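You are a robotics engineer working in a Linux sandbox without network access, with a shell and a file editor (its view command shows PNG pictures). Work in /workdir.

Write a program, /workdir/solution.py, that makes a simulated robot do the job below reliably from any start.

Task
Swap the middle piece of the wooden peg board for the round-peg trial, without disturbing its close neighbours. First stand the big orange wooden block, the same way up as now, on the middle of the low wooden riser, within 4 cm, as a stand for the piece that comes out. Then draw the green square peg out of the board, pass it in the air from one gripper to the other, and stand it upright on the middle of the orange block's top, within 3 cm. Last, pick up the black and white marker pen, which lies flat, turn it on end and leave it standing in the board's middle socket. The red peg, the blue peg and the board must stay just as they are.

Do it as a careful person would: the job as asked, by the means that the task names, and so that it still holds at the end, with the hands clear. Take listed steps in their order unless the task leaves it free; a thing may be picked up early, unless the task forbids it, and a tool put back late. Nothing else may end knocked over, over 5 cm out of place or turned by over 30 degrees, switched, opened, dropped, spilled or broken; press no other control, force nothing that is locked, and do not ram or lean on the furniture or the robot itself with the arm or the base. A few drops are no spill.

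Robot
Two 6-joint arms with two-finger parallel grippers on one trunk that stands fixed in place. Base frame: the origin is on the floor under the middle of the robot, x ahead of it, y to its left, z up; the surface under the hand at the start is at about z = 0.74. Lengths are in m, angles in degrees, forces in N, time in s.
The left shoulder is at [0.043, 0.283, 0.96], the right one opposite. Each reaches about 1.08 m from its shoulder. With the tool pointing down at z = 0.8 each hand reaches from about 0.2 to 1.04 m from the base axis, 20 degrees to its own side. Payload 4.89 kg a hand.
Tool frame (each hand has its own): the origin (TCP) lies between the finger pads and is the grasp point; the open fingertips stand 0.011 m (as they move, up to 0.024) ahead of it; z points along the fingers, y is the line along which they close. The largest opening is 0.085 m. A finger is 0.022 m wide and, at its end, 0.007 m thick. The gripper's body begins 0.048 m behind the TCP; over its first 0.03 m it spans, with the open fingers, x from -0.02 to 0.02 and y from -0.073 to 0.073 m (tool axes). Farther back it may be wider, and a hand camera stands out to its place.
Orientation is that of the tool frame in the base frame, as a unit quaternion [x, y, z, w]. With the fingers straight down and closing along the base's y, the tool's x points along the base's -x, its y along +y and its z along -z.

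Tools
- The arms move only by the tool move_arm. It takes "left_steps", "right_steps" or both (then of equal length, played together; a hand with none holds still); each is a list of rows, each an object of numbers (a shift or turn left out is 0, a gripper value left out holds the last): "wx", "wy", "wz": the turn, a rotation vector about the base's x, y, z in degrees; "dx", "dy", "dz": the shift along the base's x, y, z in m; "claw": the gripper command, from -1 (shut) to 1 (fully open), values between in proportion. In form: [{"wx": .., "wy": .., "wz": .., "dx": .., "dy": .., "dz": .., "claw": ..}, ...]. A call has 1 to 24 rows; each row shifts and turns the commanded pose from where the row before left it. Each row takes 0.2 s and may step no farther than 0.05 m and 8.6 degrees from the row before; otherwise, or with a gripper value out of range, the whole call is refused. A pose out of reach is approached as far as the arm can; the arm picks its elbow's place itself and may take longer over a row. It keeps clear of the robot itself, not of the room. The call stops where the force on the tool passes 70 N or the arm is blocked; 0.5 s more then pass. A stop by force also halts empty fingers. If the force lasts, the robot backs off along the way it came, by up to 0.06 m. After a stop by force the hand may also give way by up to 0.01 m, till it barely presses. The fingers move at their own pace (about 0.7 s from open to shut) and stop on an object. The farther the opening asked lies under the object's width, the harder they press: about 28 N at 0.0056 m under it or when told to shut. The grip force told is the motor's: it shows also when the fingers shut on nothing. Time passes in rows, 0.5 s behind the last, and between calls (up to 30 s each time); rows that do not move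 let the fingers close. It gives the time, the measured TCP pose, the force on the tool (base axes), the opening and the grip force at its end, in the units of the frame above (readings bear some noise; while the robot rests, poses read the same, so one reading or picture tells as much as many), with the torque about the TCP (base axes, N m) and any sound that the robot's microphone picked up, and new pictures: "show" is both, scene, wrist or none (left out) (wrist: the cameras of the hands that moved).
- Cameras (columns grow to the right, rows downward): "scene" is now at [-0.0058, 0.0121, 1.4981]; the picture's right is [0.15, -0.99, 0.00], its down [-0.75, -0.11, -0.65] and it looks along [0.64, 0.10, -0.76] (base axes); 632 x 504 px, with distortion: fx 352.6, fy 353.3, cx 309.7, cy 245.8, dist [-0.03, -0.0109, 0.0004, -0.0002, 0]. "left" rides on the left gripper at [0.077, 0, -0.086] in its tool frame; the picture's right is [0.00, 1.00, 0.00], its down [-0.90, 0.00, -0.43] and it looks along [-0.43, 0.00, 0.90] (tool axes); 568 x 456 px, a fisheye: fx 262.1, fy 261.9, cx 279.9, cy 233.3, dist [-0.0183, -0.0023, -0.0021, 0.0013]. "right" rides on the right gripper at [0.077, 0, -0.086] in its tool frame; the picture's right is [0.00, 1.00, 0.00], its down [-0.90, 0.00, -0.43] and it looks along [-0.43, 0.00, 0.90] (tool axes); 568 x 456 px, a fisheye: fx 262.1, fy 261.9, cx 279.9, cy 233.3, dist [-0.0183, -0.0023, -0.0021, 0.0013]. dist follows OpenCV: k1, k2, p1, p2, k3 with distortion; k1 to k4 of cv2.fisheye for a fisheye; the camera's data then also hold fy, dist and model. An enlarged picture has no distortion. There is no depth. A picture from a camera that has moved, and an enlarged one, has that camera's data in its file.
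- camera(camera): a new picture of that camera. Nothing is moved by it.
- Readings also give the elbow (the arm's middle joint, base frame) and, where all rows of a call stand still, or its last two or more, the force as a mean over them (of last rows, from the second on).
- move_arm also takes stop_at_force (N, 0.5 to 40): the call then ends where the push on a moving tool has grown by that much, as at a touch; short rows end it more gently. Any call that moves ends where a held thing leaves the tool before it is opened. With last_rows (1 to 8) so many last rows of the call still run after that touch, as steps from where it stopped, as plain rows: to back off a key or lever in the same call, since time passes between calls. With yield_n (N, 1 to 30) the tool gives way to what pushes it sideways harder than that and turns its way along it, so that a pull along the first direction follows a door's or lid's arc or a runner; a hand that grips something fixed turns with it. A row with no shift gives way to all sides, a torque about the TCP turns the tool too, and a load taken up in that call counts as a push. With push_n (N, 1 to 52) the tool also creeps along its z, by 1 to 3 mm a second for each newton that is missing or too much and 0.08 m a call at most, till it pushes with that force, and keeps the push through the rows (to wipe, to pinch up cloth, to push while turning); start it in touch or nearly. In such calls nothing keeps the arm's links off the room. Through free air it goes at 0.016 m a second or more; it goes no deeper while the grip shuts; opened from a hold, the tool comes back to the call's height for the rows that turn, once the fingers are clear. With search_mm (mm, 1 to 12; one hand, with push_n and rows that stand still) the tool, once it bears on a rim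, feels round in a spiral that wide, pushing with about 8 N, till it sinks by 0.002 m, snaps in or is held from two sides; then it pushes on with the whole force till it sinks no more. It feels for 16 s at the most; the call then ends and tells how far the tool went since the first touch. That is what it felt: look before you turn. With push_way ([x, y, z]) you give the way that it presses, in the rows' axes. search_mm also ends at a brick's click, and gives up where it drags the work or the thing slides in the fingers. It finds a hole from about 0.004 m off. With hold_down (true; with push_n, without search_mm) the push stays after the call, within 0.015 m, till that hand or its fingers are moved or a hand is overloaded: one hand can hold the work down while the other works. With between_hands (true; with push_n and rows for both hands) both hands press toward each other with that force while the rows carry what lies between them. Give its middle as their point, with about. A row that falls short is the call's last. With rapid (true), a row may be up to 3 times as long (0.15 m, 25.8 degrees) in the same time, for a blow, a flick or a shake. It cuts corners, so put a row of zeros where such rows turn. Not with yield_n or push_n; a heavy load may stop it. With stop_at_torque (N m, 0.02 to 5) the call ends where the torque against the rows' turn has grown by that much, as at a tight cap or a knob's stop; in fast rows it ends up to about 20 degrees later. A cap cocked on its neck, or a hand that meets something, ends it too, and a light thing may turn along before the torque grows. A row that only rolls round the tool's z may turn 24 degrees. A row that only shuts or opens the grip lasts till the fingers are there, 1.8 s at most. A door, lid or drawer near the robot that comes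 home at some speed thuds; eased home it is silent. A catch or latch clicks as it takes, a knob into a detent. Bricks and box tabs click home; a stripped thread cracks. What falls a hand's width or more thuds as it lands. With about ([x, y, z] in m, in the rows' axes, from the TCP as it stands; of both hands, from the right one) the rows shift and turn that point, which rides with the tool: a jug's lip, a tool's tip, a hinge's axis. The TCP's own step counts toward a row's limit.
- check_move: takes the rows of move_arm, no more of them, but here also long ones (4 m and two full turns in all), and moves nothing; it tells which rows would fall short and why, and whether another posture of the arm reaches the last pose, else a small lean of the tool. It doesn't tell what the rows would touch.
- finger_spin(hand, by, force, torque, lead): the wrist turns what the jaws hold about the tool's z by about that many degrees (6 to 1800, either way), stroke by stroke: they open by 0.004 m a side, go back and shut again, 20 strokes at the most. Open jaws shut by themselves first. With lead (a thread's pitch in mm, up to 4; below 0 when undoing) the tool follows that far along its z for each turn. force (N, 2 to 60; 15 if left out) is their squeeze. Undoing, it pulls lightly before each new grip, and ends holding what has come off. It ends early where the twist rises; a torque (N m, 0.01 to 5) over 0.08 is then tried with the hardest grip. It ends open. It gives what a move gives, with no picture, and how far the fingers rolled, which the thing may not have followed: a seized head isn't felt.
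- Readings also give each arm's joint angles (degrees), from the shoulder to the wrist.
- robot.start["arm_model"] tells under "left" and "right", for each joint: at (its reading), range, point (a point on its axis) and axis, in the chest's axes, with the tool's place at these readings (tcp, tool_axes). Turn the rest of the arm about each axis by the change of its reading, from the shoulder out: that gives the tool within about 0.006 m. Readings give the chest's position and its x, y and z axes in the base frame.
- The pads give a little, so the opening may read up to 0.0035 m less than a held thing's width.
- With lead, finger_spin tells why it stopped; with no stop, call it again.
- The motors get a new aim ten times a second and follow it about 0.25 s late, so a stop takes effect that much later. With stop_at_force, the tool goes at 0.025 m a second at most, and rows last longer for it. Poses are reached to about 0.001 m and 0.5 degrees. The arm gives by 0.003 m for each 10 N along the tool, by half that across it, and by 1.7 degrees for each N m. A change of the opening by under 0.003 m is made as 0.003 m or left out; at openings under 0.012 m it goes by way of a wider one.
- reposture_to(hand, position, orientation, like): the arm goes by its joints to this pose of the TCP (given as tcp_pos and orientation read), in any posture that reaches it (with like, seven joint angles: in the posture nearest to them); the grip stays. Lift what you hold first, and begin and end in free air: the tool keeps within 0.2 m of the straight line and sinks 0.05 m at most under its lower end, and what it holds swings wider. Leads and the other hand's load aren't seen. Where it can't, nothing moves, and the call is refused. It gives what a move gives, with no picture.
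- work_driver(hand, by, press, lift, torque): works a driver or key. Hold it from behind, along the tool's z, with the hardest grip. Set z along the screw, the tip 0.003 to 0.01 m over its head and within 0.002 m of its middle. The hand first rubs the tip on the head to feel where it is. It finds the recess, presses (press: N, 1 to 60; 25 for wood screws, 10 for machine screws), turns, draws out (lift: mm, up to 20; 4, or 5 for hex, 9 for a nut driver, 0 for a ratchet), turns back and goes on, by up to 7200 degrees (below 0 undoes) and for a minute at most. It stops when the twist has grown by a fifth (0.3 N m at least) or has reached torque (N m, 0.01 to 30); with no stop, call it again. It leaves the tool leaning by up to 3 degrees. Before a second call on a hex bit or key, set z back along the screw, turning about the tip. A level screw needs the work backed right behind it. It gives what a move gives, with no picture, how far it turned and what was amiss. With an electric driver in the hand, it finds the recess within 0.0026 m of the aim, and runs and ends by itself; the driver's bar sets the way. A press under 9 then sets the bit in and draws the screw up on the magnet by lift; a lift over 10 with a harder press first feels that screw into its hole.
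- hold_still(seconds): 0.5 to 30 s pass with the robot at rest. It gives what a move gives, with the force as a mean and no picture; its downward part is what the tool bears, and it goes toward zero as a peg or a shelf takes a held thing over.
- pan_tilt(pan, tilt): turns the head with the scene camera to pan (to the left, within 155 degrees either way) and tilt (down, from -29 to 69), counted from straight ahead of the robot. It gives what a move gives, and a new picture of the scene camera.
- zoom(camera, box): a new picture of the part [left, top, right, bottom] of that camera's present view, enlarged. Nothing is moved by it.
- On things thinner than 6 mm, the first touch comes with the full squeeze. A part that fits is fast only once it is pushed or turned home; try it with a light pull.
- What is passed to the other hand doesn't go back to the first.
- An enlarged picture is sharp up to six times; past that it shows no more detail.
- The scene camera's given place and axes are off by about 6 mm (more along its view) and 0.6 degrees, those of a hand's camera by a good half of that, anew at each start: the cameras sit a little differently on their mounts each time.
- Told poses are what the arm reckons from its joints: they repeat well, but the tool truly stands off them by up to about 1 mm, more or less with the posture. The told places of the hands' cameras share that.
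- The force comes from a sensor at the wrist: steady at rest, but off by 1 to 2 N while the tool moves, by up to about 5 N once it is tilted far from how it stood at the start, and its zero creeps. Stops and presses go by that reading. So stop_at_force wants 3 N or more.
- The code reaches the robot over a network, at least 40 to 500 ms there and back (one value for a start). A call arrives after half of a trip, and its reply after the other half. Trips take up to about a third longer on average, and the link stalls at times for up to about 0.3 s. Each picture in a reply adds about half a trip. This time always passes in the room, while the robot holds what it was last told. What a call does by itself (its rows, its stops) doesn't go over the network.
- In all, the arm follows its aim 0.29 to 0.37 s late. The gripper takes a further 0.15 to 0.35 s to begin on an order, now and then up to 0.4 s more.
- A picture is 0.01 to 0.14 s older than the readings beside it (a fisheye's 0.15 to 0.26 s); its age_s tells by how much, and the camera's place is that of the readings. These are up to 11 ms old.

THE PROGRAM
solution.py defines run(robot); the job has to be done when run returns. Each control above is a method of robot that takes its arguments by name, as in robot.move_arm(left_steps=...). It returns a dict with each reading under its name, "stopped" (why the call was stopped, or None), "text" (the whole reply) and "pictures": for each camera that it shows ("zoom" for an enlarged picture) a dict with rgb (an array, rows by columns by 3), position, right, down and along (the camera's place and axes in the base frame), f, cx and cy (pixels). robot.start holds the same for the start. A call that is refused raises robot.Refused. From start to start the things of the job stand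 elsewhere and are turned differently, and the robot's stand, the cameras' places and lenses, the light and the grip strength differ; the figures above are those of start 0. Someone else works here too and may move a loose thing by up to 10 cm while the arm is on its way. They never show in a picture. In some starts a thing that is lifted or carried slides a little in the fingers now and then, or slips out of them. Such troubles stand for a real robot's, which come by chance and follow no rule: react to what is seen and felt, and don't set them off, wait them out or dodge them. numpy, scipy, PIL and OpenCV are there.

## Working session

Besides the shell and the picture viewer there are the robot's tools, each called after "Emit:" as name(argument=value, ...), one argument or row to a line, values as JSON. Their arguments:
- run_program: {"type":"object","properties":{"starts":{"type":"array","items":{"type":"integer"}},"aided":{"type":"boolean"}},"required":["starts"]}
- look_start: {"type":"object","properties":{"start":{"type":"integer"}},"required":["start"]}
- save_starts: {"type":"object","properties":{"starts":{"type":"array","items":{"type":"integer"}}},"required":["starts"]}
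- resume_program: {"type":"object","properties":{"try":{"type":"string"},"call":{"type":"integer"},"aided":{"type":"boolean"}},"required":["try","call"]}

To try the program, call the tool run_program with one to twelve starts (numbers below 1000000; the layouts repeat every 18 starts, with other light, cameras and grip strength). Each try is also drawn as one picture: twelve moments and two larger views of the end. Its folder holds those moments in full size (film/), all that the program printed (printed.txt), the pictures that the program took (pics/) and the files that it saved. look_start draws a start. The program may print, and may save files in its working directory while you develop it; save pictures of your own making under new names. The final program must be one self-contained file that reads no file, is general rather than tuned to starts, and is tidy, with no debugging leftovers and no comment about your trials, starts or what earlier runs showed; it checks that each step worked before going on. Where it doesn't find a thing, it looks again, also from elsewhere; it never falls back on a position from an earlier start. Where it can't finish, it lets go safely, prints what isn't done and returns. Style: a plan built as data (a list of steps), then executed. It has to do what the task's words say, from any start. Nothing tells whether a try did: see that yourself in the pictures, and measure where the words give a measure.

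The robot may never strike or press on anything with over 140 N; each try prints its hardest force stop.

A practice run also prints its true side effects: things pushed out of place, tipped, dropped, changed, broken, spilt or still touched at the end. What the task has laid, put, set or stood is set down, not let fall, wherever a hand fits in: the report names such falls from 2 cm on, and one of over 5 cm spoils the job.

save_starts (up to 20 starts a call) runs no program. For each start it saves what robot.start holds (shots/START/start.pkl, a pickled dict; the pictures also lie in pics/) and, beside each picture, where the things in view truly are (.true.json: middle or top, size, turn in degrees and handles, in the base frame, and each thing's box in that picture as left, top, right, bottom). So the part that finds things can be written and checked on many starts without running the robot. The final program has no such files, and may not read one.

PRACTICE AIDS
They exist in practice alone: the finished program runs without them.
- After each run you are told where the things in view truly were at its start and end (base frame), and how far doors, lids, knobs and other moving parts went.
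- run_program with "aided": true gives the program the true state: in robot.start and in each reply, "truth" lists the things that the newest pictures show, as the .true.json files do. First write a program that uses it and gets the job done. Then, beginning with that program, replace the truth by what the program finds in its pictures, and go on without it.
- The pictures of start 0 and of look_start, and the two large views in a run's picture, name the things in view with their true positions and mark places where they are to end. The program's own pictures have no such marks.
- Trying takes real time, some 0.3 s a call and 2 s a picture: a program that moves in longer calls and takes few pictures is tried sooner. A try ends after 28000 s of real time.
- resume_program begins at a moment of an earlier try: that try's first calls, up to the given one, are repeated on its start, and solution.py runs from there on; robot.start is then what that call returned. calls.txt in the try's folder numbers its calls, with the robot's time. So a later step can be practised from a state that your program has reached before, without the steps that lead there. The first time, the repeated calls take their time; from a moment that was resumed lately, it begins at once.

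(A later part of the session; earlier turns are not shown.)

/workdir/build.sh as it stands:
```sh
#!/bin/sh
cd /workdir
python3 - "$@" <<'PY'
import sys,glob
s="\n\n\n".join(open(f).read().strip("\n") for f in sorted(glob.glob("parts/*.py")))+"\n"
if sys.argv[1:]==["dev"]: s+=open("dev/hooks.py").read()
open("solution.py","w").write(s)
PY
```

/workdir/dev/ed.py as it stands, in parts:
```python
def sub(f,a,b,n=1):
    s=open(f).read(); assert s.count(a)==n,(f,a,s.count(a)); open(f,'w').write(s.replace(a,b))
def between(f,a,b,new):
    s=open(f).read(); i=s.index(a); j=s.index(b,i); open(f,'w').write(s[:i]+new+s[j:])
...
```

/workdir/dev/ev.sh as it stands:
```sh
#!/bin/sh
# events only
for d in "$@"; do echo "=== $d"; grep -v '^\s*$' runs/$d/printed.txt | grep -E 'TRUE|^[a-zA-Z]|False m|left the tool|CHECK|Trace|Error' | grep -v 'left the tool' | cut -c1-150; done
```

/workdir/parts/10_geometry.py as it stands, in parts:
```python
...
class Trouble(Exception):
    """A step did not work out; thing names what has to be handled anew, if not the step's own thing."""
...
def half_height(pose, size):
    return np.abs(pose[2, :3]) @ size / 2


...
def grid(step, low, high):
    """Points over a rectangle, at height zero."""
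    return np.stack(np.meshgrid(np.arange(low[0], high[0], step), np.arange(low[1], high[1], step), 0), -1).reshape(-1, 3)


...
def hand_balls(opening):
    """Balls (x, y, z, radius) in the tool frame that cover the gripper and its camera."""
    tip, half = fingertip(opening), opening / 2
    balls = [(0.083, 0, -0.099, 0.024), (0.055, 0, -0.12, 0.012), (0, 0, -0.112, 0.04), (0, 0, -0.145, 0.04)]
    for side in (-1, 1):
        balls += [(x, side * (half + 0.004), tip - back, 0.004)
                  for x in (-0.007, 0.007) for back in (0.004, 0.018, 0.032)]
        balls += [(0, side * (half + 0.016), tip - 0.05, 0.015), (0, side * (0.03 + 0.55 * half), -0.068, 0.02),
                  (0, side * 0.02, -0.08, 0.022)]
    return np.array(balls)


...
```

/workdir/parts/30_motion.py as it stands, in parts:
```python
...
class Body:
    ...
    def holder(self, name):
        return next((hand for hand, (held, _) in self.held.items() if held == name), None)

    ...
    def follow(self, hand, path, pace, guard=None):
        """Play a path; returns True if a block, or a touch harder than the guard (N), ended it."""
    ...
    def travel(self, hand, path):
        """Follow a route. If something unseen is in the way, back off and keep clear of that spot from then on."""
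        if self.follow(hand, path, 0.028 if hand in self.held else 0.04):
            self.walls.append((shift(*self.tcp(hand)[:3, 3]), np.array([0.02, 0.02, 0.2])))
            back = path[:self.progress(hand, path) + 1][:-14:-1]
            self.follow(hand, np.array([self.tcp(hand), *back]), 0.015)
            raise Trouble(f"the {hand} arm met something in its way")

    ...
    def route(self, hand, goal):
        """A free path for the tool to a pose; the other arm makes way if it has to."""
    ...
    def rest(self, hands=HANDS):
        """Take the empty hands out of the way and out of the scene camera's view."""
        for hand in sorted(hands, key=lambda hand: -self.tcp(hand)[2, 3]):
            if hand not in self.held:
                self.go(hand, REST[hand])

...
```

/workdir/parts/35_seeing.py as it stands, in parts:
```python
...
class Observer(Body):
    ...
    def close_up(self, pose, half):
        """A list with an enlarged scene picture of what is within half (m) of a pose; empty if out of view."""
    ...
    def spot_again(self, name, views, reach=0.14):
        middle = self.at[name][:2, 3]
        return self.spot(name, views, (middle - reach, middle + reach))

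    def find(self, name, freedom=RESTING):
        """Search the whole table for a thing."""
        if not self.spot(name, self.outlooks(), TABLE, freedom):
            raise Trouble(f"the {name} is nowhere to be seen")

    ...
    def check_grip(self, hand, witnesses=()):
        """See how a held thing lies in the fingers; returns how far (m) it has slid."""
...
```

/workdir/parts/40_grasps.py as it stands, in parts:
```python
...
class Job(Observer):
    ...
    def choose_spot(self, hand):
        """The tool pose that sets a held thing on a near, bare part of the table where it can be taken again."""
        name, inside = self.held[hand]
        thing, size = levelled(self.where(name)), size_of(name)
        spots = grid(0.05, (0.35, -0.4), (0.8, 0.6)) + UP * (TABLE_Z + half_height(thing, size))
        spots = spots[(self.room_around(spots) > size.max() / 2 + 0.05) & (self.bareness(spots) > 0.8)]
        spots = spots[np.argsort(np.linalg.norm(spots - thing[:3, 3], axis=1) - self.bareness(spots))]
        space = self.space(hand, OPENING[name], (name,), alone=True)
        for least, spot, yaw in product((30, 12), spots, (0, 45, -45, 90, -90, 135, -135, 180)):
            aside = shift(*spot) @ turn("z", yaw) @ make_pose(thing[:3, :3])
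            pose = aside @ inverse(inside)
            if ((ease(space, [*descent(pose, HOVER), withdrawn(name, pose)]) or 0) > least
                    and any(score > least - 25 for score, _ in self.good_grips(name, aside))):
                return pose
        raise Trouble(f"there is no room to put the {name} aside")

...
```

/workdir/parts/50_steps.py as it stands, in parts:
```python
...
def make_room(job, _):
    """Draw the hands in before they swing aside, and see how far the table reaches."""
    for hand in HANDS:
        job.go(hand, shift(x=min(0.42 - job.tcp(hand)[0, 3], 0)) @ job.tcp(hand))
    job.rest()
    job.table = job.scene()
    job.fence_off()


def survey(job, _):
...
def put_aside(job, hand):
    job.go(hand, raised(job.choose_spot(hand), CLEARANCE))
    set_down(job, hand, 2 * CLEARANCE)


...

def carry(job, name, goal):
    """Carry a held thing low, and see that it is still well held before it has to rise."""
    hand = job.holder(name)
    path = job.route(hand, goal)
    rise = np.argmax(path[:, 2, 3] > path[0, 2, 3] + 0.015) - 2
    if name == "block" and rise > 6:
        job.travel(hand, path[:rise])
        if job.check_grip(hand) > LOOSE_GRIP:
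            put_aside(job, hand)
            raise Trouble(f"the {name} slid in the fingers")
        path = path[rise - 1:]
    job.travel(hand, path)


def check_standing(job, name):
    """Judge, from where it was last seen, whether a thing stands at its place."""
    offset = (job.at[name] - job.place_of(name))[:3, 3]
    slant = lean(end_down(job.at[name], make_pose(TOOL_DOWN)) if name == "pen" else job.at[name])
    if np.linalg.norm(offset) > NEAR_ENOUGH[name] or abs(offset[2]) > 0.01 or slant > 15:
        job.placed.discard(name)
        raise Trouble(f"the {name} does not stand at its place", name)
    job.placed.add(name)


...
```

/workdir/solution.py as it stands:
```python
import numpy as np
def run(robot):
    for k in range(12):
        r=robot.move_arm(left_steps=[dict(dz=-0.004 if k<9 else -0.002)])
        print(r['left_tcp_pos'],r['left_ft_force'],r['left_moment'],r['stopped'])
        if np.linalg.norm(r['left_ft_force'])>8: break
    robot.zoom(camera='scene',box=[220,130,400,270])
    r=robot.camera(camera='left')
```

```bash
cd /workdir && cp -r parts dev/parts_v4 && cat dev/ed.py && cat > /tmp/e1.py <<'EOF'
exec(open('dev/ed.py').read())
sub(P,'''                  (0, side * 0.02, -0.08, 0.022)]
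''','''                  (0, side * 0.02, -0.08, 0.022), (0, side * (0.055 + 0.17 * half), -0.062 - 0.5 * half, 0.012)]
        balls += [(-0.043, side * 0.01, z, 0.012) for z in (-0.093, -0.111)]
''')
sub(M,"0.028 if hand in self.held else 0.04","0.014 if hand in self.held else 0.04")
between(T,"def carry(job, name, goal):","def check_standing",'''def carry(job, name, goal):
    """Carry a held thing low. Over the table, the heavy block goes by feel, with a look at the grip every so often."""
    hand = job.holder(name)
    path = job.route(hand, goal)
    low = np.argmax(path[:, 2, 3] > path[0, 2, 3] + 0.015) - 2
    if name == "block" and low > 3:
        slid = 0.0
        for leg in np.array_split(path[:low], np.ceil(low / 7)):
            touched = job.follow(hand, np.array([job.tcp(hand), *leg]), 0.005, TOUCH_N)
            slid += job.check_grip(hand)
            if slid > LOOSE_GRIP:
                put_aside(job, hand)
                raise Trouble(f"the {name} slid in the fingers")
            if touched:
                raise Trouble(f"the {name} touched something on its way")
        path = path[low - 1:]
    job.travel(hand, path)


''')
sub(T,'''    job.rest()
    job.find(name)
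    grip = aim(job, name)
''','''    job.rest()
    job.spot_again("board", job.close_up(job.at["board"], 0.14))
    job.find(name)
    grip = aim(job, name)
''')
sub(G,'''        spots = grid(0.05, (0.35, -0.4), (0.8, 0.6)) + UP * (TABLE_Z + half_height(thing, size))
''','''        spots = np.vstack([thing[:3, 3] * [1, 1, 0], grid(0.05, (0.35, -0.4), (0.8, 0.6))])
        spots[:, 2] = TABLE_Z + half_height(thing, size)
''')
EOF
python3 /tmp/e1.py && ./build.sh dev && sed -n 1,80p dev/fake.py
```

```text
def sub(f,a,b,n=1):
    s=open(f).read(); assert s.count(a)==n,(f,a,s.count(a)); open(f,'w').write(s.replace(a,b))
def between(f,a,b,new):
    s=open(f).read(); i=s.index(a); j=s.index(b,i); open(f,'w').write(s[:i]+new+s[j:])
P,V,M,S,G,T=['/workdir/parts/'+n+'.py' for n in('10_geometry','20_vision','30_motion','35_seeing','40_grasps','50_steps')]
# a purely kinematic stand-in, to try the planner without the simulator
import glob,sys,time
for f in sorted(glob.glob('/workdir/parts/*.py')): exec(compile(open(f).read(),f,'exec'))
exec(open('/workdir/dev/data.py').read())
np.set_printoptions(suppress=True,precision=2,linewidth=250)
class Fake:
    class Refused(Exception): pass
    def __init__(s,start):
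        s.start=start; s.r={k:v for k,v in s.start.items() if k.startswith(('left_','right_','clock'))}; s.n=0
    def rep(s,**k): s.n+=1; return {**s.r,'stopped':None,'text':'',**k}
    def move_arm(s,left_steps=None,right_steps=None,**k):
        for h,rows in(('left',left_steps),('right',right_steps)):
            if not rows: continue
            assert len(rows)<=24
            for r in rows:
                d=np.array([r.get(a,0) for a in('dx','dy','dz')]); w=np.array([r.get(a,0) for a in('wx','wy','wz')])
                assert np.linalg.norm(d)<=0.05 and np.linalg.norm(w)<=8.6,(d,w)
                s.r[h+'_tcp_pos']=list(np.array(s.r[h+'_tcp_pos'])+d)
                s.r[h+'_orientation']=list((Rotation.from_rotvec(w,degrees=True)*Rotation.from_quat(s.r[h+'_orientation'])).as_quat())
                if 'claw' in r:
                    if r['claw']==-1: s.r[h+'_gripper_width']=size_of(NOW[0]).min()-.001
                    else: s.r[h+'_gripper_width']=(r['claw']+1)/2*0.085
                s.r['clock']+=0.2
                if k.get('stop_at_force')==TOUCH_N and abs(d[2])<0.0015 and r is rows[7]: return s.rep(stopped='touch')
        return s.rep()
    def hold_still(s,**k): return s.rep()
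    def check_move(s,**k): return s.rep()
    def pan_tilt(s,**k): return s.rep(pictures={'scene':s.start['pictures']['scene']})
TRUTH={}; OUT=[]; NOW=[None]; _g=Body.grasp
def grasp(s,h,n): NOW[0]=n; return _g(s,h,n)
Body.grasp=grasp
_rel=Body.release
def release(s,h,o):
    n=s.held[h][0]; _rel(s,h,o)
    if n in s.at and s.room_around(s.at[n][None,:3,3])[0]<1 and min(beside(s.at[n][None,:3,3],s.at[k],size_of(k))[0] for k in('board','riser'))>.02: s.at[n][2,3]=TABLE_Z+half_height(s.at[n],size_of(n))
Body.release=release
def spot(self,name,views,region,freedom=None):
    if self.overview is None: self.scene()
    if name not in self.at or name in TRUTH.get('fresh',()): self.note(name,TRUTH[name])
    return True
Observer.spot=spot; Observer.view=lambda s,h:None; Observer.close_up=lambda s,*a:[None]; Observer.still_there=lambda *a:True; Observer.check_grip=lambda *a:0.0
def track(look,pose,*a): return Fit(pose,1,[])
def calibrate(b,f): return b
def fit_in_socket(p,v): return Fit(p,1,[])
OFF=[-.15,-.15,-.2,-.05,-.2,-.1,-.2,-.1,-.05,-.25,-.15,-.3,-.05,-.2,0,-.1,-.25,0]; CUR=[0]
Observer.fence_off=lambda s:s.walls.append((shift(1.02,-.315+OFF[CUR[0]%18]-.56,1),np.array([1,1,2.])))
def wrap(name):
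    f=getattr(Job,name)
    def g(s,*a):
        t=time.time(); r=f(s,*a); p=r.pose if isinstance(r,Grip) else r
        h=r.hand if isinstance(r,Grip) else s.holder(a[0]) or a[0]
        extra=''
        if name=='choose_place' and a[0]=='pen':
            sp=s.space(h,0.056,('pen',),alone=True); pen=raised(s.place_of('pen'),0.055)
            extra=f' hid {sp.hides(raised(p,0.055),s.overview.pose()[:3,3],pen[:3,3]-np.outer((0.02,0.06),UP))} clr {sp.clearance(p[None])[0]:.3f}'
        OUT.append(f"{name[7]}:{a[0][0]}{h[0].upper()} {tool_coords(p)[[3,5]].round()} sl{s.arms[h].slack(p[None])[0]:.0f}"+f' {p[:3,3]}'+extra+f' {time.time()-t:.0f}s'); return r
    setattr(Job,name,g)
for n in('choose_grip','choose_place','choose_meeting','choose_spot'): wrap(n)
if __name__=='__main__':
    for i,s,T in shots(map(int,sys.argv[1:])):
        CUR[0]=i; TRUTH.clear(); TRUTH.update(T); OUT.clear(); t=time.time(); f=Fake(s); print('==',i,end=' '); run(f); print('   ',' | '.join(OUT),'calls',f.n,'clock',round(f.r['clock']),'cpu',round(time.time()-t,1),flush=True)
```

```bash
cd /workdir && grep -h "TRUE MOVE" runs/*/printed.txt | awk '{print $4, $NF}' | sort | uniq -c | sort -k2,2 -k1,1nr | head -40; (for g in "0 1 2 3 4 5" "6 7 8 9 10 11" "12 13 14 15 16 17"; do python3 dev/fake.py $g > /tmp/f_${g%% *}.txt 2>&1 & done; wait; cat /tmp/f_0.txt /tmp/f_6.txt /tmp/f_12.txt | cut -c1-60 | grep -v '^    ' ); nproc
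```

```text
     10 block pick/aim
      1 blue put/carry
      1 board put/carry
      8 green put
      4 green put/carry
      3 green pick
      5 pen pick/aim
      1 red put/carry
== 0 The job is done.
== 1 stand the block on the middle of the riser: the block t
Traceback (most recent call last):
  File "/workdir/dev/fake.py", line 61, in <module>
  File "/workdir/parts/50_steps.py", line 250, in run
  File "/workdir/parts/50_steps.py", line 239, in attempt
  File "/workdir/parts/50_steps.py", line 168, in put
  File "/workdir/parts/50_steps.py", line 131, in carry
  File "/workdir/parts/30_motion.py", line 119, in follow
  File "/workdir/parts/30_motion.py", line 113, in move
  File "/workdir/parts/30_motion.py", line 50, in call
  File "/workdir/dev/fake.py", line 24, in move_arm
IndexError: list index out of range
== 6 stand the block on the middle of the riser: the block t
stand the block on the middle of the riser: the block touche
stand the block on the middle of the riser: the block touche
stand the block on the middle of the riser: the block touche
stand the block on the middle of the riser: the block touche
stand the block on the middle of the riser: the block touche
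stand the block on the middle of the riser: the block touche
stand the block on the middle of the riser: the block touche
stand the block on the middle of the riser: the block touche
Not done: stand the block on the middle of the riser; draw t
== 7 stand the block on the middle of the riser: the block t
stand the block on the middle of the riser: the block touche
stand the block on the middle of the riser: the block touche
stand the block on the middle of the riser: the block touche
stand the block on the middle of the riser: the block touche
stand the block on the middle of the riser: the block touche
stand the block on the middle of the riser: the block touche
Traceback (most recent call last):
  File "/workdir/dev/fake.py", line 61, in <module>
  File "/workdir/parts/50_steps.py", line 250, in run
  File "/workdir/parts/50_steps.py", line 239, in attempt
  File "/workdir/parts/50_steps.py", line 168, in put
  File "/workdir/parts/50_steps.py", line 131, in carry
  File "/workdir/parts/30_motion.py", line 119, in follow
  File "/workdir/parts/30_motion.py", line 113, in move
  File "/workdir/parts/30_motion.py", line 50, in call
  File "/workdir/dev/fake.py", line 24, in move_arm
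IndexError: list index out of range
== 12 The job is done.
== 13 stand the block on the middle of the riser: the block 
stand the block on the middle of the riser: the block touche
stand the block on the middle of the riser: the block touche
stand the block on the middle of the riser: the block touche
stand the block on the middle of the riser: the block touche
stand the block on the middle of the riser: the block touche
stand the block on the middle of the riser: the block touche
stand the block on the middle of the riser: the block touche
stand the block on the middle of the riser: the block touche
Not done: stand the block on the middle of the riser; draw t
== 14 stand the block on the middle of the riser: the block 
stand the block on the middle of the riser: the block touche
stand the block on the middle of the riser: the block touche
stand the block on the middle of the riser: the block touche
stand the block on the middle of the riser: the block touche
stand the block on the middle of the riser: the block touche
stand the block on the middle of the riser: the block touche
stand the block on the middle of the riser: the block touche
stand the block on the middle of the riser: the block touche
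Not done: stand the block on the middle of the riser; draw t
== 15 stand the block on the middle of the riser: the block 
stand the block on the middle of the riser: the block touche
stand the block on the middle of the riser: the block touche
stand the block on the middle of the riser: the block touche
stand the block on the middle of the riser: the block touche
stand the block on the middle of the riser: the block touche
stand the block on the middle of the riser: the block touche
stand the block on the middle of the riser: the block touche
stand the block on the middle of the riser: the block touche
Not done: stand the block on the middle of the riser; draw t
== 16 stand the block on the middle of the riser: the block 
stand the block on the middle of the riser: the block touche
stand the block on the middle of the riser: the block touche
stand the block on the middle of the riser: the block touche
stand the block on the middle of the riser: the block touche
stand the block on the middle of the riser: the block touche
stand the block on the middle of the riser: the block touche
stand the block on the middle of the riser: the block touche
stand the block on the middle of the riser: the block touche
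Not done: stand the block on the middle of the riser; draw t
== 17 stand the block on the middle of the riser: the block 
stand the block on the middle of the riser: the block touche
stand the block on the middle of the riser: the block touche
stand the block on the middle of the riser: the block touche
stand the block on the middle of the riser: the block touche
stand the block on the middle of the riser: the block touche
Traceback (most recent call last):
  File "/workdir/dev/fake.py", line 61, in <module>
  File "/workdir/parts/50_steps.py", line 250, in run
  File "/workdir/parts/50_steps.py", line 239, in attempt
  File "/workdir/parts/50_steps.py", line 168, in put
  File "/workdir/parts/50_steps.py", line 131, in carry
  File "/workdir/parts/30_motion.py", line 119, in follow
  File "/workdir/parts/30_motion.py", line 113, in move
  File "/workdir/parts/30_motion.py", line 50, in call
  File "/workdir/dev/fake.py", line 24, in move_arm
IndexError: list index out of range
2
```

```bash
cd /workdir && python3 - <<'EOF'
exec(open('dev/ed.py').read())
sub('dev/fake.py',"abs(d[2])<0.0015 and r is rows[7]","-0.0015<d[2]<-0.0003 and np.hypot(d[0],d[1])<0.0003 and len(rows)>7 and r is rows[7]")
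EOF
(for g in "0 1 2 3 4 5 6 7 8" "9 10 11 12 13 14 15 16 17"; do python3 dev/fake.py $g > /tmp/f_${g%% *}.txt 2>&1 & done; wait; cat /tmp/f_0.txt /tmp/f_9.txt | cut -c1-90 | grep -v '^    ' )
```

```text
== 0 The job is done.
== 1 The job is done.
== 2 The job is done.
== 3 The job is done.
== 4 The job is done.
== 5 The job is done.
== 6 The job is done.
== 7 The job is done.
== 8 The job is done.
== 9 The job is done.
== 10 The job is done.
== 11 The job is done.
== 12 The job is done.
== 13 The job is done.
== 14 The job is done.
== 15 The job is done.
== 16 The job is done.
== 17 The job is done.
```

```bash
cd /workdir && (python3 dev/mc.py 0 50 > /tmp/mc0.txt 2>&1 &) ; ./build.sh dev; python3 -c "import ast;ast.parse(open('solution.py').read())"
```

```text
(no output)
```

Emit:
run_program(
  starts=[407,423,424,425,426,427,428,429,430,431,432,433],
  aided=true,
)

```text
start 407: the program ran to its end; ended at 420 s after 219 calls; force stops 0; side effects: none; picture: runs/015_start407/film.png
truly, at the start (base frame, m): wooden block middle [0.382, -0.145, 0.786], turned -55.0 degrees; wooden riser top [0.896, -0.22, 0.813], turned -90.0 degrees; green square peg middle [0.58, -0.082, 0.794], turned -90.0 degrees; marker pen middle [0.291, 0.241, 0.749], turned 177.0 degrees; middle peg socket top [0.58, -0.082, 0.752], turned -90.0 degrees; red square peg middle [0.58, -0.012, 0.794], turned -90.0 degrees; blue square peg middle [0.58, -0.152, 0.794], turned -90.0 degrees; peg board middle [0.58, -0.082, 0.761], turned -90.0 degrees; loose 5 mm hex key middle [0.725, 0.222, 0.742], turned -65.0 degrees; dark hex key middle [0.666, 0.354, 0.741], turned 15.0 degrees; 4 mm hex key middle [0.828, 0.243, 0.749], turned -101.0 degrees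; 6 mm hex key middle [0.832, 0.244, 0.749], turned -101.0 degrees; thin hex key middle [0.475, 0.44, 0.741], turned 97.0 degrees; 7 mm hex key middle [0.835, 0.251, 0.746], turned -101.0 degrees; 8 mm hex key middle [0.843, 0.261, 0.746], turned -101.0 degrees; hex key holder middle [0.874, 0.26, 0.755], turned -101.0 degrees
truly, at the end (base frame, m): wooden block middle [0.895, -0.219, 0.859], turned 130.0 degrees; wooden riser top [0.896, -0.22, 0.813], turned -90.0 degrees; green square peg middle [0.896, -0.219, 0.948], turned 150.0 degrees; marker pen middle [0.58, -0.082, 0.819], turned -95.0 degrees; middle peg socket top [0.58, -0.082, 0.752], turned -90.0 degrees; red square peg middle [0.58, -0.012, 0.794], turned -90.0 degrees; blue square peg middle [0.58, -0.152, 0.794], turned -90.0 degrees; thin hex key middle [0.475, 0.44, 0.741], turned 97.0 degrees; wooden cube middle [0.56, 0.76, 0.765], turned -78.0 degrees
truly, parts that move: socket screw turns from 0 (shut) to 270 (open) degrees: 0 at the start, 0 to 0 on the way, 0 at the end

start 423: the program ran to its end; ended at 474 s after 260 calls; force stops 0; side effects: none; picture: runs/015_start423/film.png
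truly, at the start (base frame, m): wooden block middle [0.465, -0.16, 0.786], turned -102.0 degrees; wooden riser top [0.874, -0.288, 0.813], turned -90.0 degrees; green square peg middle [0.558, -0.15, 0.794], turned -90.0 degrees; marker pen middle [0.448, 0.261, 0.749], turned -128.0 degrees; middle peg socket top [0.558, -0.15, 0.752], turned -90.0 degrees; red square peg middle [0.558, -0.08, 0.794], turned -90.0 degrees; blue square peg middle [0.558, -0.22, 0.794], turned -90.0 degrees; peg board middle [0.558, -0.15, 0.761], turned -90.0 degrees; loose 5 mm hex key middle [0.775, 0.271, 0.742], turned -65.0 degrees
truly, at the end (base frame, m): wooden block middle [0.872, -0.287, 0.859], turned -120.0 degrees; wooden riser top [0.874, -0.288, 0.813], turned -90.0 degrees; green square peg middle [0.872, -0.287, 0.948], turned -9.0 degrees; marker pen middle [0.556, -0.149, 0.819], turned -87.0 degrees; middle peg socket top [0.558, -0.15, 0.752], turned -90.0 degrees; red square peg middle [0.558, -0.08, 0.794], turned -90.0 degrees; blue square peg middle [0.558, -0.22, 0.794], turned -90.0 degrees; thin hex key middle [0.525, 0.49, 0.741], turned 97.0 degrees; wooden cube middle [0.61, 0.81, 0.765], turned -78.0 degrees
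truly, parts that move: socket screw turns from 0 (shut) to 270 (open) degrees: 0 at the start, 0 to 0 on the way, 0 at the end

start 424: the program ran to its end; ended at 575 s after 323 calls; force stops 0; side effects: none; picture: runs/015_start424/film.png
truly, at the start (base frame, m): wooden block middle [0.384, -0.201, 0.786], turned -87.0 degrees; wooden riser top [0.946, -0.247, 0.813], turned -90.0 degrees; green square peg middle [0.63, -0.109, 0.794], turned -90.0 degrees; marker pen middle [0.348, 0.295, 0.749], turned 70.0 degrees; middle peg socket top [0.63, -0.109, 0.752], turned -90.0 degrees; red square peg middle [0.63, -0.039, 0.794], turned -90.0 degrees; blue square peg middle [0.63, -0.179, 0.794], turned -90.0 degrees; peg board middle [0.63, -0.109, 0.761], turned -90.0 degrees
truly, at the end (base frame, m): wooden block middle [0.948, -0.247, 0.859], turned -30.0 degrees; wooden riser top [0.946, -0.247, 0.813], turned -90.0 degrees; green square peg middle [0.946, -0.247, 0.948], turned 170.0 degrees; marker pen middle [0.629, -0.108, 0.819], turned -86.0 degrees; middle peg socket top [0.63, -0.109, 0.752], turned -90.0 degrees; red square peg middle [0.63, -0.039, 0.794], turned -90.0 degrees; blue square peg middle [0.63, -0.179, 0.794], turned -90.0 degrees; thin hex key middle [0.525, 0.59, 0.741], turned 97.0 degrees

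start 425: the program ran to its end; ended at 391 s after 218 calls; force stops 0; side effects: none; picture: runs/015_start425/film.png
truly, at the start (base frame, m): wooden block middle [0.382, -0.145, 0.786], turned -55.0 degrees; wooden riser top [0.896, -0.22, 0.813], turned -90.0 degrees; green square peg middle [0.58, -0.082, 0.794], turned -90.0 degrees; marker pen middle [0.291, 0.241, 0.749], turned 177.0 degrees; middle peg socket top [0.58, -0.082, 0.752], turned -90.0 degrees; red square peg middle [0.58, -0.012, 0.794], turned -90.0 degrees; blue square peg middle [0.58, -0.152, 0.794], turned -90.0 degrees; loose 5 mm hex key middle [0.725, 0.222, 0.742], turned -65.0 degrees; dark hex key middle [0.666, 0.354, 0.741], turned 15.0 degrees; peg board middle [0.58, -0.082, 0.761], turned -90.0 degrees; 4 mm hex key middle [0.828, 0.243, 0.749], turned -101.0 degrees; 6 mm hex key middle [0.832, 0.244, 0.749], turned -101.0 degrees; 7 mm hex key middle [0.835, 0.251, 0.746], turned -101.0 degrees; thin hex key middle [0.475, 0.44, 0.741], turned 97.0 degrees; 8 mm hex key middle [0.843, 0.261, 0.746], turned -101.0 degrees; hex key holder middle [0.874, 0.26, 0.755], turned -101.0 degrees
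truly, at the end (base frame, m): wooden block middle [0.896, -0.221, 0.859], turned -71.0 degrees; wooden riser top [0.896, -0.22, 0.813], turned -90.0 degrees; green square peg middle [0.899, -0.222, 0.948], turned -180.0 degrees; marker pen middle [0.583, -0.082, 0.819], turned -93.0 degrees; middle peg socket top [0.58, -0.082, 0.752], turned -90.0 degrees; red square peg middle [0.58, -0.012, 0.794], turned -90.0 degrees; blue square peg middle [0.58, -0.152, 0.794], turned -90.0 degrees; thin hex key middle [0.475, 0.44, 0.741], turned 97.0 degrees; wooden cube middle [0.56, 0.76, 0.765], turned -78.0 degrees
truly, parts that move: socket screw turns from 0 (shut) to 270 (open) degrees: 0 at the start, 0 to 0 on the way, 0 at the end

start 426: the program ran to its end; ended at 740 s after 383 calls; force stops 0; side effects: none; picture: runs/015_start426/film.png
truly, at the start (base frame, m): wooden block middle [0.389, 0.275, 0.786], turned 13.0 degrees; wooden riser top [0.946, 0.083, 0.813], turned -90.0 degrees; green square peg middle [0.63, 0.222, 0.794], turned -90.0 degrees; marker pen middle [0.501, 0.393, 0.749], turned -126.0 degrees; middle peg socket top [0.63, 0.222, 0.752], turned -90.0 degrees; red square peg middle [0.63, 0.292, 0.794], turned -90.0 degrees; blue square peg middle [0.63, 0.152, 0.794], turned -90.0 degrees; peg board middle [0.63, 0.222, 0.761], turned -90.0 degrees; thin hex key middle [0.525, 0.69, 0.741], turned 97.0 degrees
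truly, at the end (base frame, m): wooden block middle [0.946, 0.082, 0.859], turned 120.0 degrees; wooden riser top [0.946, 0.083, 0.813], turned -90.0 degrees; green square peg middle [0.946, 0.082, 0.948], turned -50.0 degrees; marker pen middle [0.63, 0.222, 0.819], turned -85.0 degrees; middle peg socket top [0.63, 0.222, 0.752], turned -90.0 degrees; red square peg middle [0.63, 0.292, 0.794], turned -90.0 degrees; blue square peg middle [0.63, 0.152, 0.794], turned -90.0 degrees; thin hex key middle [0.525, 0.69, 0.741], turned 97.0 degrees

start 427: the program ran to its end; ended at 490 s after 224 calls; force stops 0; side effects: none; picture: runs/015_start427/film.png
truly, at the start (base frame, m): wooden block middle [0.345, -0.042, 0.786], turned 94.0 degrees; wooden riser top [0.996, -0.096, 0.813], turned -90.0 degrees; green square peg middle [0.68, 0.042, 0.794], turned -90.0 degrees; marker pen middle [0.556, 0.454, 0.749], turned 12.0 degrees; middle peg socket top [0.68, 0.042, 0.752], turned -90.0 degrees; red square peg middle [0.68, 0.112, 0.794], turned -90.0 degrees; blue square peg middle [0.68, -0.028, 0.794], turned -90.0 degrees; dark hex key middle [0.766, 0.454, 0.741], turned 15.0 degrees; loose 5 mm hex key middle [0.825, 0.322, 0.742], turned -65.0 degrees; thin hex key middle [0.575, 0.54, 0.741], turned 97.0 degrees; 4 mm hex key middle [0.928, 0.343, 0.749], turned -101.0 degrees; 6 mm hex key middle [0.932, 0.344, 0.749], turned -101.0 degrees; 7 mm hex key middle [0.935, 0.351, 0.746], turned -101.0 degrees; 8 mm hex key middle [0.943, 0.361, 0.746], turned -101.0 degrees; hex key holder middle [0.974, 0.36, 0.755], turned -101.0 degrees; socket screw middle [0.76, 0.72, 0.779], turned to 0.0 degrees (shut 0.0, open 270.0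)
truly, at the end (base frame, m): wooden block middle [0.997, -0.094, 0.859], turned -140.0 degrees; wooden riser top [0.996, -0.096, 0.813], turned -90.0 degrees; green square peg middle [0.998, -0.094, 0.948], turned -140.0 degrees; marker pen middle [0.679, 0.043, 0.819], turned -86.0 degrees; middle peg socket top [0.68, 0.042, 0.752], turned -90.0 degrees; red square peg middle [0.68, 0.112, 0.794], turned -90.0 degrees; blue square peg middle [0.68, -0.028, 0.794], turned -90.0 degrees; thin hex key middle [0.575, 0.54, 0.741], turned 97.0 degrees
truly, parts that move: socket screw turns from 0 (shut) to 270 (open) degrees: 0 at the start, 0 to 0 on the way, 0 at the end

start 428: the program ran to its end; ended at 560 s after 316 calls; force stops 0; side effects: none; picture: runs/015_start428/film.png
truly, at the start (base frame, m): wooden block middle [0.472, -0.012, 0.786], turned -71.0 degrees; wooden riser top [0.946, 0.006, 0.813], turned -90.0 degrees; green square peg middle [0.63, 0.144, 0.794], turned -90.0 degrees; marker pen middle [0.347, 0.316, 0.749], turned 59.0 degrees; middle peg socket top [0.63, 0.144, 0.752], turned -90.0 degrees; red square peg middle [0.63, 0.214, 0.794], turned -90.0 degrees; blue square peg middle [0.63, 0.074, 0.794], turned -90.0 degrees; peg board middle [0.63, 0.144, 0.761], turned -90.0 degrees; loose 5 mm hex key middle [0.775, 0.521, 0.742], turned -65.0 degrees
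truly, at the end (base frame, m): wooden block middle [0.946, 0.006, 0.859], turned -50.0 degrees; wooden riser top [0.946, 0.006, 0.813], turned -90.0 degrees; green square peg middle [0.945, 0.006, 0.948], turned 160.0 degrees; marker pen middle [0.631, 0.144, 0.819], turned 95.0 degrees; middle peg socket top [0.63, 0.144, 0.752], turned -90.0 degrees; red square peg middle [0.63, 0.214, 0.794], turned -90.0 degrees; blue square peg middle [0.63, 0.074, 0.794], turned -90.0 degrees; thin hex key middle [0.525, 0.74, 0.741], turned 97.0 degrees

start 429: the program ran to its end; ended at 403 s after 215 calls; force stops 0; side effects: none; picture: runs/015_start429/film.png
truly, at the start (base frame, m): wooden block middle [0.439, 0.244, 0.786], turned 13.0 degrees; wooden riser top [0.996, 0.052, 0.813], turned -90.0 degrees; green square peg middle [0.68, 0.191, 0.794], turned -90.0 degrees; marker pen middle [0.442, 0.575, 0.749], turned 42.0 degrees; middle peg socket top [0.68, 0.191, 0.752], turned -90.0 degrees; red square peg middle [0.68, 0.261, 0.794], turned -90.0 degrees; blue square peg middle [0.68, 0.121, 0.794], turned -90.0 degrees; thin hex key middle [0.575, 0.64, 0.741], turned 97.0 degrees; peg board middle [0.68, 0.191, 0.761], turned -90.0 degrees
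truly, at the end (base frame, m): wooden block middle [0.995, 0.051, 0.859], turned 129.0 degrees; wooden riser top [0.996, 0.052, 0.813], turned -90.0 degrees; green square peg middle [0.994, 0.051, 0.948], turned -50.0 degrees; marker pen middle [0.679, 0.191, 0.819], turned -86.0 degrees; middle peg socket top [0.68, 0.191, 0.752], turned -90.0 degrees; red square peg middle [0.68, 0.261, 0.794], turned -90.0 degrees; blue square peg middle [0.68, 0.121, 0.794], turned -90.0 degrees

start 430: the program ran to its end; ended at 415 s after 226 calls; force stops 0; side effects: none; picture: runs/015_start430/film.png
truly, at the start (base frame, m): wooden block middle [0.389, 0.054, 0.786], turned 13.0 degrees; wooden riser top [0.946, -0.138, 0.813], turned -90.0 degrees; green square peg middle [0.63, 0.001, 0.794], turned -90.0 degrees; marker pen middle [0.525, 0.183, 0.749], turned 151.0 degrees; middle peg socket top [0.63, 0.001, 0.752], turned -90.0 degrees; red square peg middle [0.63, 0.071, 0.794], turned -90.0 degrees; blue square peg middle [0.63, -0.069, 0.794], turned -90.0 degrees; peg board middle [0.63, 0.001, 0.761], turned -90.0 degrees
truly, at the end (base frame, m): wooden block middle [0.947, -0.137, 0.859], turned -140.0 degrees; wooden riser top [0.946, -0.138, 0.813], turned -90.0 degrees; green square peg middle [0.947, -0.137, 0.948], turned -150.0 degrees; marker pen middle [0.631, 0.001, 0.819], turned 93.0 degrees; middle peg socket top [0.63, 0.001, 0.752], turned -90.0 degrees; red square peg middle [0.63, 0.071, 0.794], turned -90.0 degrees; blue square peg middle [0.63, -0.069, 0.794], turned -90.0 degrees; thin hex key middle [0.525, 0.49, 0.741], turned 97.0 degrees; socket screw middle [0.71, 0.67, 0.779], turned to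 0.0 degrees (shut 0.0, open 270.0); wooden cube middle [0.61, 0.81, 0.765], turned -78.0 degrees
truly, parts that move: socket screw turns from 0 (shut) to 270 (open) degrees: 0 at the start, 0 to 0 on the way, 0 at the end

start 431: the program ran to its end; ended at 554 s after 286 calls; force stops 0; side effects: none; picture: runs/015_start431/film.png
truly, at the start (base frame, m): wooden block middle [0.439, 0.254, 0.786], turned 13.0 degrees; wooden riser top [0.996, 0.062, 0.813], turned -90.0 degrees; green square peg middle [0.68, 0.201, 0.794], turned -90.0 degrees; marker pen middle [0.534, 0.413, 0.749], turned -111.0 degrees; middle peg socket top [0.68, 0.201, 0.752], turned -90.0 degrees; red square peg middle [0.68, 0.271, 0.794], turned -90.0 degrees; blue square peg middle [0.68, 0.131, 0.794], turned -90.0 degrees; peg board middle [0.68, 0.201, 0.761], turned -90.0 degrees; thin hex key middle [0.575, 0.74, 0.741], turned 97.0 degrees; dark hex key middle [0.766, 0.653, 0.741], turned 15.0 degrees
truly, at the end (base frame, m): wooden block middle [0.996, 0.063, 0.859], turned -50.0 degrees; wooden riser top [0.996, 0.062, 0.813], turned -90.0 degrees; green square peg middle [0.996, 0.063, 0.948], turned -40.0 degrees; marker pen middle [0.677, 0.201, 0.819], turned -87.0 degrees; middle peg socket top [0.68, 0.201, 0.752], turned -90.0 degrees; red square peg middle [0.68, 0.271, 0.794], turned -90.0 degrees; blue square peg middle [0.68, 0.131, 0.794], turned -90.0 degrees; thin hex key middle [0.575, 0.74, 0.741], turned 97.0 degrees

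start 432: the program ran to its end; ended at 412 s after 224 calls; force stops 0; side effects: none; picture: runs/015_start432/film.png
truly, at the start (base frame, m): wooden block middle [0.386, -0.149, 0.786], turned -52.0 degrees; wooden riser top [0.821, -0.188, 0.813], turned -90.0 degrees; green square peg middle [0.505, -0.05, 0.794], turned -90.0 degrees; marker pen middle [0.561, 0.401, 0.749], turned -84.0 degrees; middle peg socket top [0.505, -0.05, 0.752], turned -90.0 degrees; red square peg middle [0.505, 0.02, 0.794], turned -90.0 degrees; blue square peg middle [0.505, -0.12, 0.794], turned -90.0 degrees; peg board middle [0.505, -0.05, 0.761], turned -90.0 degrees; wooden riser middle [0.821, -0.188, 0.776], turned -90.0 degrees
truly, at the end (base frame, m): wooden block middle [0.823, -0.188, 0.859], turned -70.0 degrees; wooden riser top [0.821, -0.188, 0.813], turned -90.0 degrees; green square peg middle [0.825, -0.187, 0.948], turned -20.0 degrees; marker pen middle [0.504, -0.049, 0.819], turned -86.0 degrees; middle peg socket top [0.505, -0.05, 0.752], turned -90.0 degrees; red square peg middle [0.505, 0.02, 0.794], turned -90.0 degrees; blue square peg middle [0.505, -0.12, 0.794], turned -90.0 degrees; thin hex key middle [0.475, 0.59, 0.741], turned 97.0 degrees; dark hex key middle [0.666, 0.503, 0.741], turned 15.0 degrees
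truly, parts that move: socket screw turns from 0 (shut) to 270 (open) degrees: 0 at the start, 0 to 0 on the way, 0 at the end

start 433: the program ran to its end; ended at 477 s after 221 calls; force stops 0; side effects: none; picture: runs/015_start433/film.png
truly, at the start (base frame, m): wooden block middle [0.344, -0.057, 0.786], turned -147.0 degrees; wooden riser top [0.915, -0.188, 0.813], turned -90.0 degrees; green square peg middle [0.599, -0.05, 0.794], turned -90.0 degrees; marker pen middle [0.557, 0.216, 0.749], turned -166.0 degrees; middle peg socket top [0.599, -0.05, 0.752], turned -90.0 degrees; red square peg middle [0.599, 0.02, 0.794], turned -90.0 degrees; blue square peg middle [0.599, -0.12, 0.794], turned -90.0 degrees; peg board middle [0.599, -0.05, 0.761], turned -90.0 degrees
truly, at the end (base frame, m): wooden block middle [0.915, -0.187, 0.859], turned 70.0 degrees; wooden riser top [0.915, -0.188, 0.813], turned -90.0 degrees; green square peg middle [0.917, -0.188, 0.948], turned -160.0 degrees; marker pen middle [0.601, -0.05, 0.819], turned 96.0 degrees; middle peg socket top [0.599, -0.05, 0.752], turned -90.0 degrees; red square peg middle [0.599, 0.02, 0.794], turned -90.0 degrees; blue square peg middle [0.599, -0.12, 0.794], turned -90.0 degrees; thin hex key middle [0.525, 0.59, 0.741], turned 97.0 degrees
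```

```bash
cd /workdir && dev/ev.sh $(cd runs; ls -d 015_*); cat /tmp/mc0.txt | tail -12 | cut -c1-220
```

```text
=== 015_start407
 263.4   TRUE SLIDE green in left [-8. -0. 38.] -> [-9.  0. 43.] tilt 2 z 0.849 hand_over
 307.0   TRUE SLIDE green in right [-15.   0.   2.] -> [-10.  -0.   4.] tilt 4 z 0.932 put/carry
The job is done.
=== 015_start423
 151.4   TRUE SLIDE block in right [-0.  0. 20.] -> [ 0.  0. 26.] tilt 1 z 0.865 put/carry
 267.2   TRUE SLIDE green in right [-15.  -0.   2.] -> [185.  79.  32.] tilt 90 z 0.755 put/carry
stand the peg on the middle of the block: the green slipped out of the right hand
draw the green peg out of the board: the green lay awkwardly and has been shifted
The job is done.
=== 015_start424
pick up the orange block: the block slid in the fingers
 212.7   TRUE SLIDE block in right [-9.  0. 25.] -> [-21.  -1.  55.] tilt 0 z 0.86 put/carry
 223.2   TRUE SLIDE block in right [-21.  -1.  55.] -> [-31.   1.  84.] tilt 0 z 0.859 put
stand the block on the middle of the riser: the block slipped out of the right hand
 443.6   TRUE SLIDE pen in left [-3. -1. 22.] -> [-22.   9.  78.] tilt 0 z 0.749 put/carry
stand the pen in the middle socket: the pen slipped out of the left hand
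 489.1   TRUE SLIDE pen in left [-4. -1. 22.] -> [-28.   9.  60.] tilt 0 z 0.749 put/carry
stand the pen in the middle socket: the pen slipped out of the left hand
The job is done.
=== 015_start425
 120.7   TRUE MOVE block [ 0.382 -0.145  0.786] -> [ 0.335 -0.204  0.786] tilt 0 pick/aim
 121.8 still_there block False m 0.10
The job is done.
=== 015_start426
 198.5   TRUE SLIDE block in left [-16.  -0.  29.] -> [-41.  41.  90.] tilt 0 z 0.786 put/carry
stand the block on the middle of the riser: the block slipped out of the left hand
 324.7   TRUE SLIDE block in left [-14.  -0.  30.] -> [-31.   0.  62.] tilt 0 z 0.786 put/carry
 326.1   TRUE SLIDE block in left [-31.   0.  62.] -> [-32. -14.  70.] tilt 14 z 0.792 put/carry/check_grip
stand the block on the middle of the riser: the block slipped out of the left hand
The job is done.
=== 015_start427
The job is done.
=== 015_start428
 151.3   TRUE SLIDE block in left [-21.   1.  31.] -> [-44.  15.  62.] tilt 0 z 0.786 put/carry
stand the block on the middle of the riser: the block slipped out of the left hand
 272.8   TRUE SLIDE green in right [-7. -0. 37.] -> [  0.   7. 113.] tilt 0 z 0.782 hand_over
pass the peg to the other gripper: the green slipped out of the right hand
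draw the green peg out of the board: the green slid in the fingers
 362.3   TRUE SLIDE green in left [-8. -0. 37.] -> [-36.  52. 102.] tilt 90 z 0.755 hand_over
pass the peg to the other gripper: the green slipped out of the left hand
 531.4   TRUE SLIDE pen in left [-3. -2. 22.] -> [-2. -1. 26.] tilt 90 z 0.87 put/carry
The job is done.
=== 015_start429
The job is done.
=== 015_start430
The job is done.
=== 015_start431
stand the block on the middle of the riser: the block slid in the fingers
pick up the orange block: the block is not where it was
The job is done.
=== 015_start432
 123.7   TRUE MOVE block [ 0.386 -0.149  0.786] -> [ 0.324 -0.141  0.786] tilt 0 pick/aim
 124.8 still_there block False m 0.15
The job is done.
=== 015_start433
 135.1   TRUE MOVE block [ 0.344 -0.057  0.786] -> [ 0.325 -0.115  0.786] tilt 0 pick/aim
 136.5   TRUE MOVE block [ 0.325 -0.115  0.786] -> [ 0.322 -0.123  0.786] tilt 0 pick/aim
The job is done.
15 OK 16s ['greenTl [0.629, 0.038, 0.755] hd 124 ln 90', 'penl [0.456, 0.536, 0.749] hd 70 ln 90'] {'the green lay awkwardly and has been shifted': 1}
16 OK 18s
17 OK 13s
18 OK 18s ['blockr [0.413, -0.343, 0.786] hd 0 ln 0', 'greenTr [0.588, 0.021, 0.755] hd -135 ln 90', 'penl [0.467, 0.206, 0.749] hd -110 ln 90'] {'the green lay awkwardly and has been shifted': 1}
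19 OK 17s ['blockr [0.658, -0.26, 0.786] hd 0 ln 0', 'greenTr [0.611, 0.12, 0.755] hd -30 ln 90', 'penr [0.478, 0.157, 0.749] hd -173 ln 90'] {'the green lay awkwardly and has been shifted': 1}
20 OK 16s ['blockr [0.625, -0.337, 0.786] hd 0 ln 0', 'greenl [0.453, 0.012, 0.755] hd 32 ln 90', 'greenTr [0.421, 0.082, 0.755] hd -138 ln 90', 'penl [0.63, 0.186, 0.749] hd -143 ln 90'] {'the green lay awkwardly and ha
21 OK 10s
22 OK 14s ['blockr [0.59, -0.25, 0.786] hd 0 ln 0', 'greenr [0.492, -0.083, 0.755] hd -31 ln 90', 'greenTl [0.367, -0.092, 0.755] hd 150 ln 90'] {'the green lay awkwardly and has been shifted': 1}
23 OK 15s ['greenTr [0.593, 0.264, 0.755] hd 78 ln 90', 'penl [0.371, 0.339, 0.749] hd -122 ln 90'] {'the green lay awkwardly and has been shifted': 1}
24 OK 17s ['blockr [0.735, -0.256, 0.786] hd 0 ln 0', 'greenl [0.542, -0.008, 0.782] hd 0 ln 0', 'greenTl [0.52, -0.264, 0.755] hd -99 ln 90', 'penl [0.41, 0.075, 0.749] hd 136 ln 90'] {'the green lay awkwardly and has b
25 OK 13s ['blockl [0.706, -0.09, 0.786] hd 0 ln 0', 'greenr [0.539, 0.147, 0.755] hd 135 ln 90', 'greenTr [0.794, 0.042, 0.755] hd 88 ln 90', 'penl [0.48, 0.38, 0.749] hd 145 ln 90'] {'the green lay awkwardly and has be
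26 OK 11s
```

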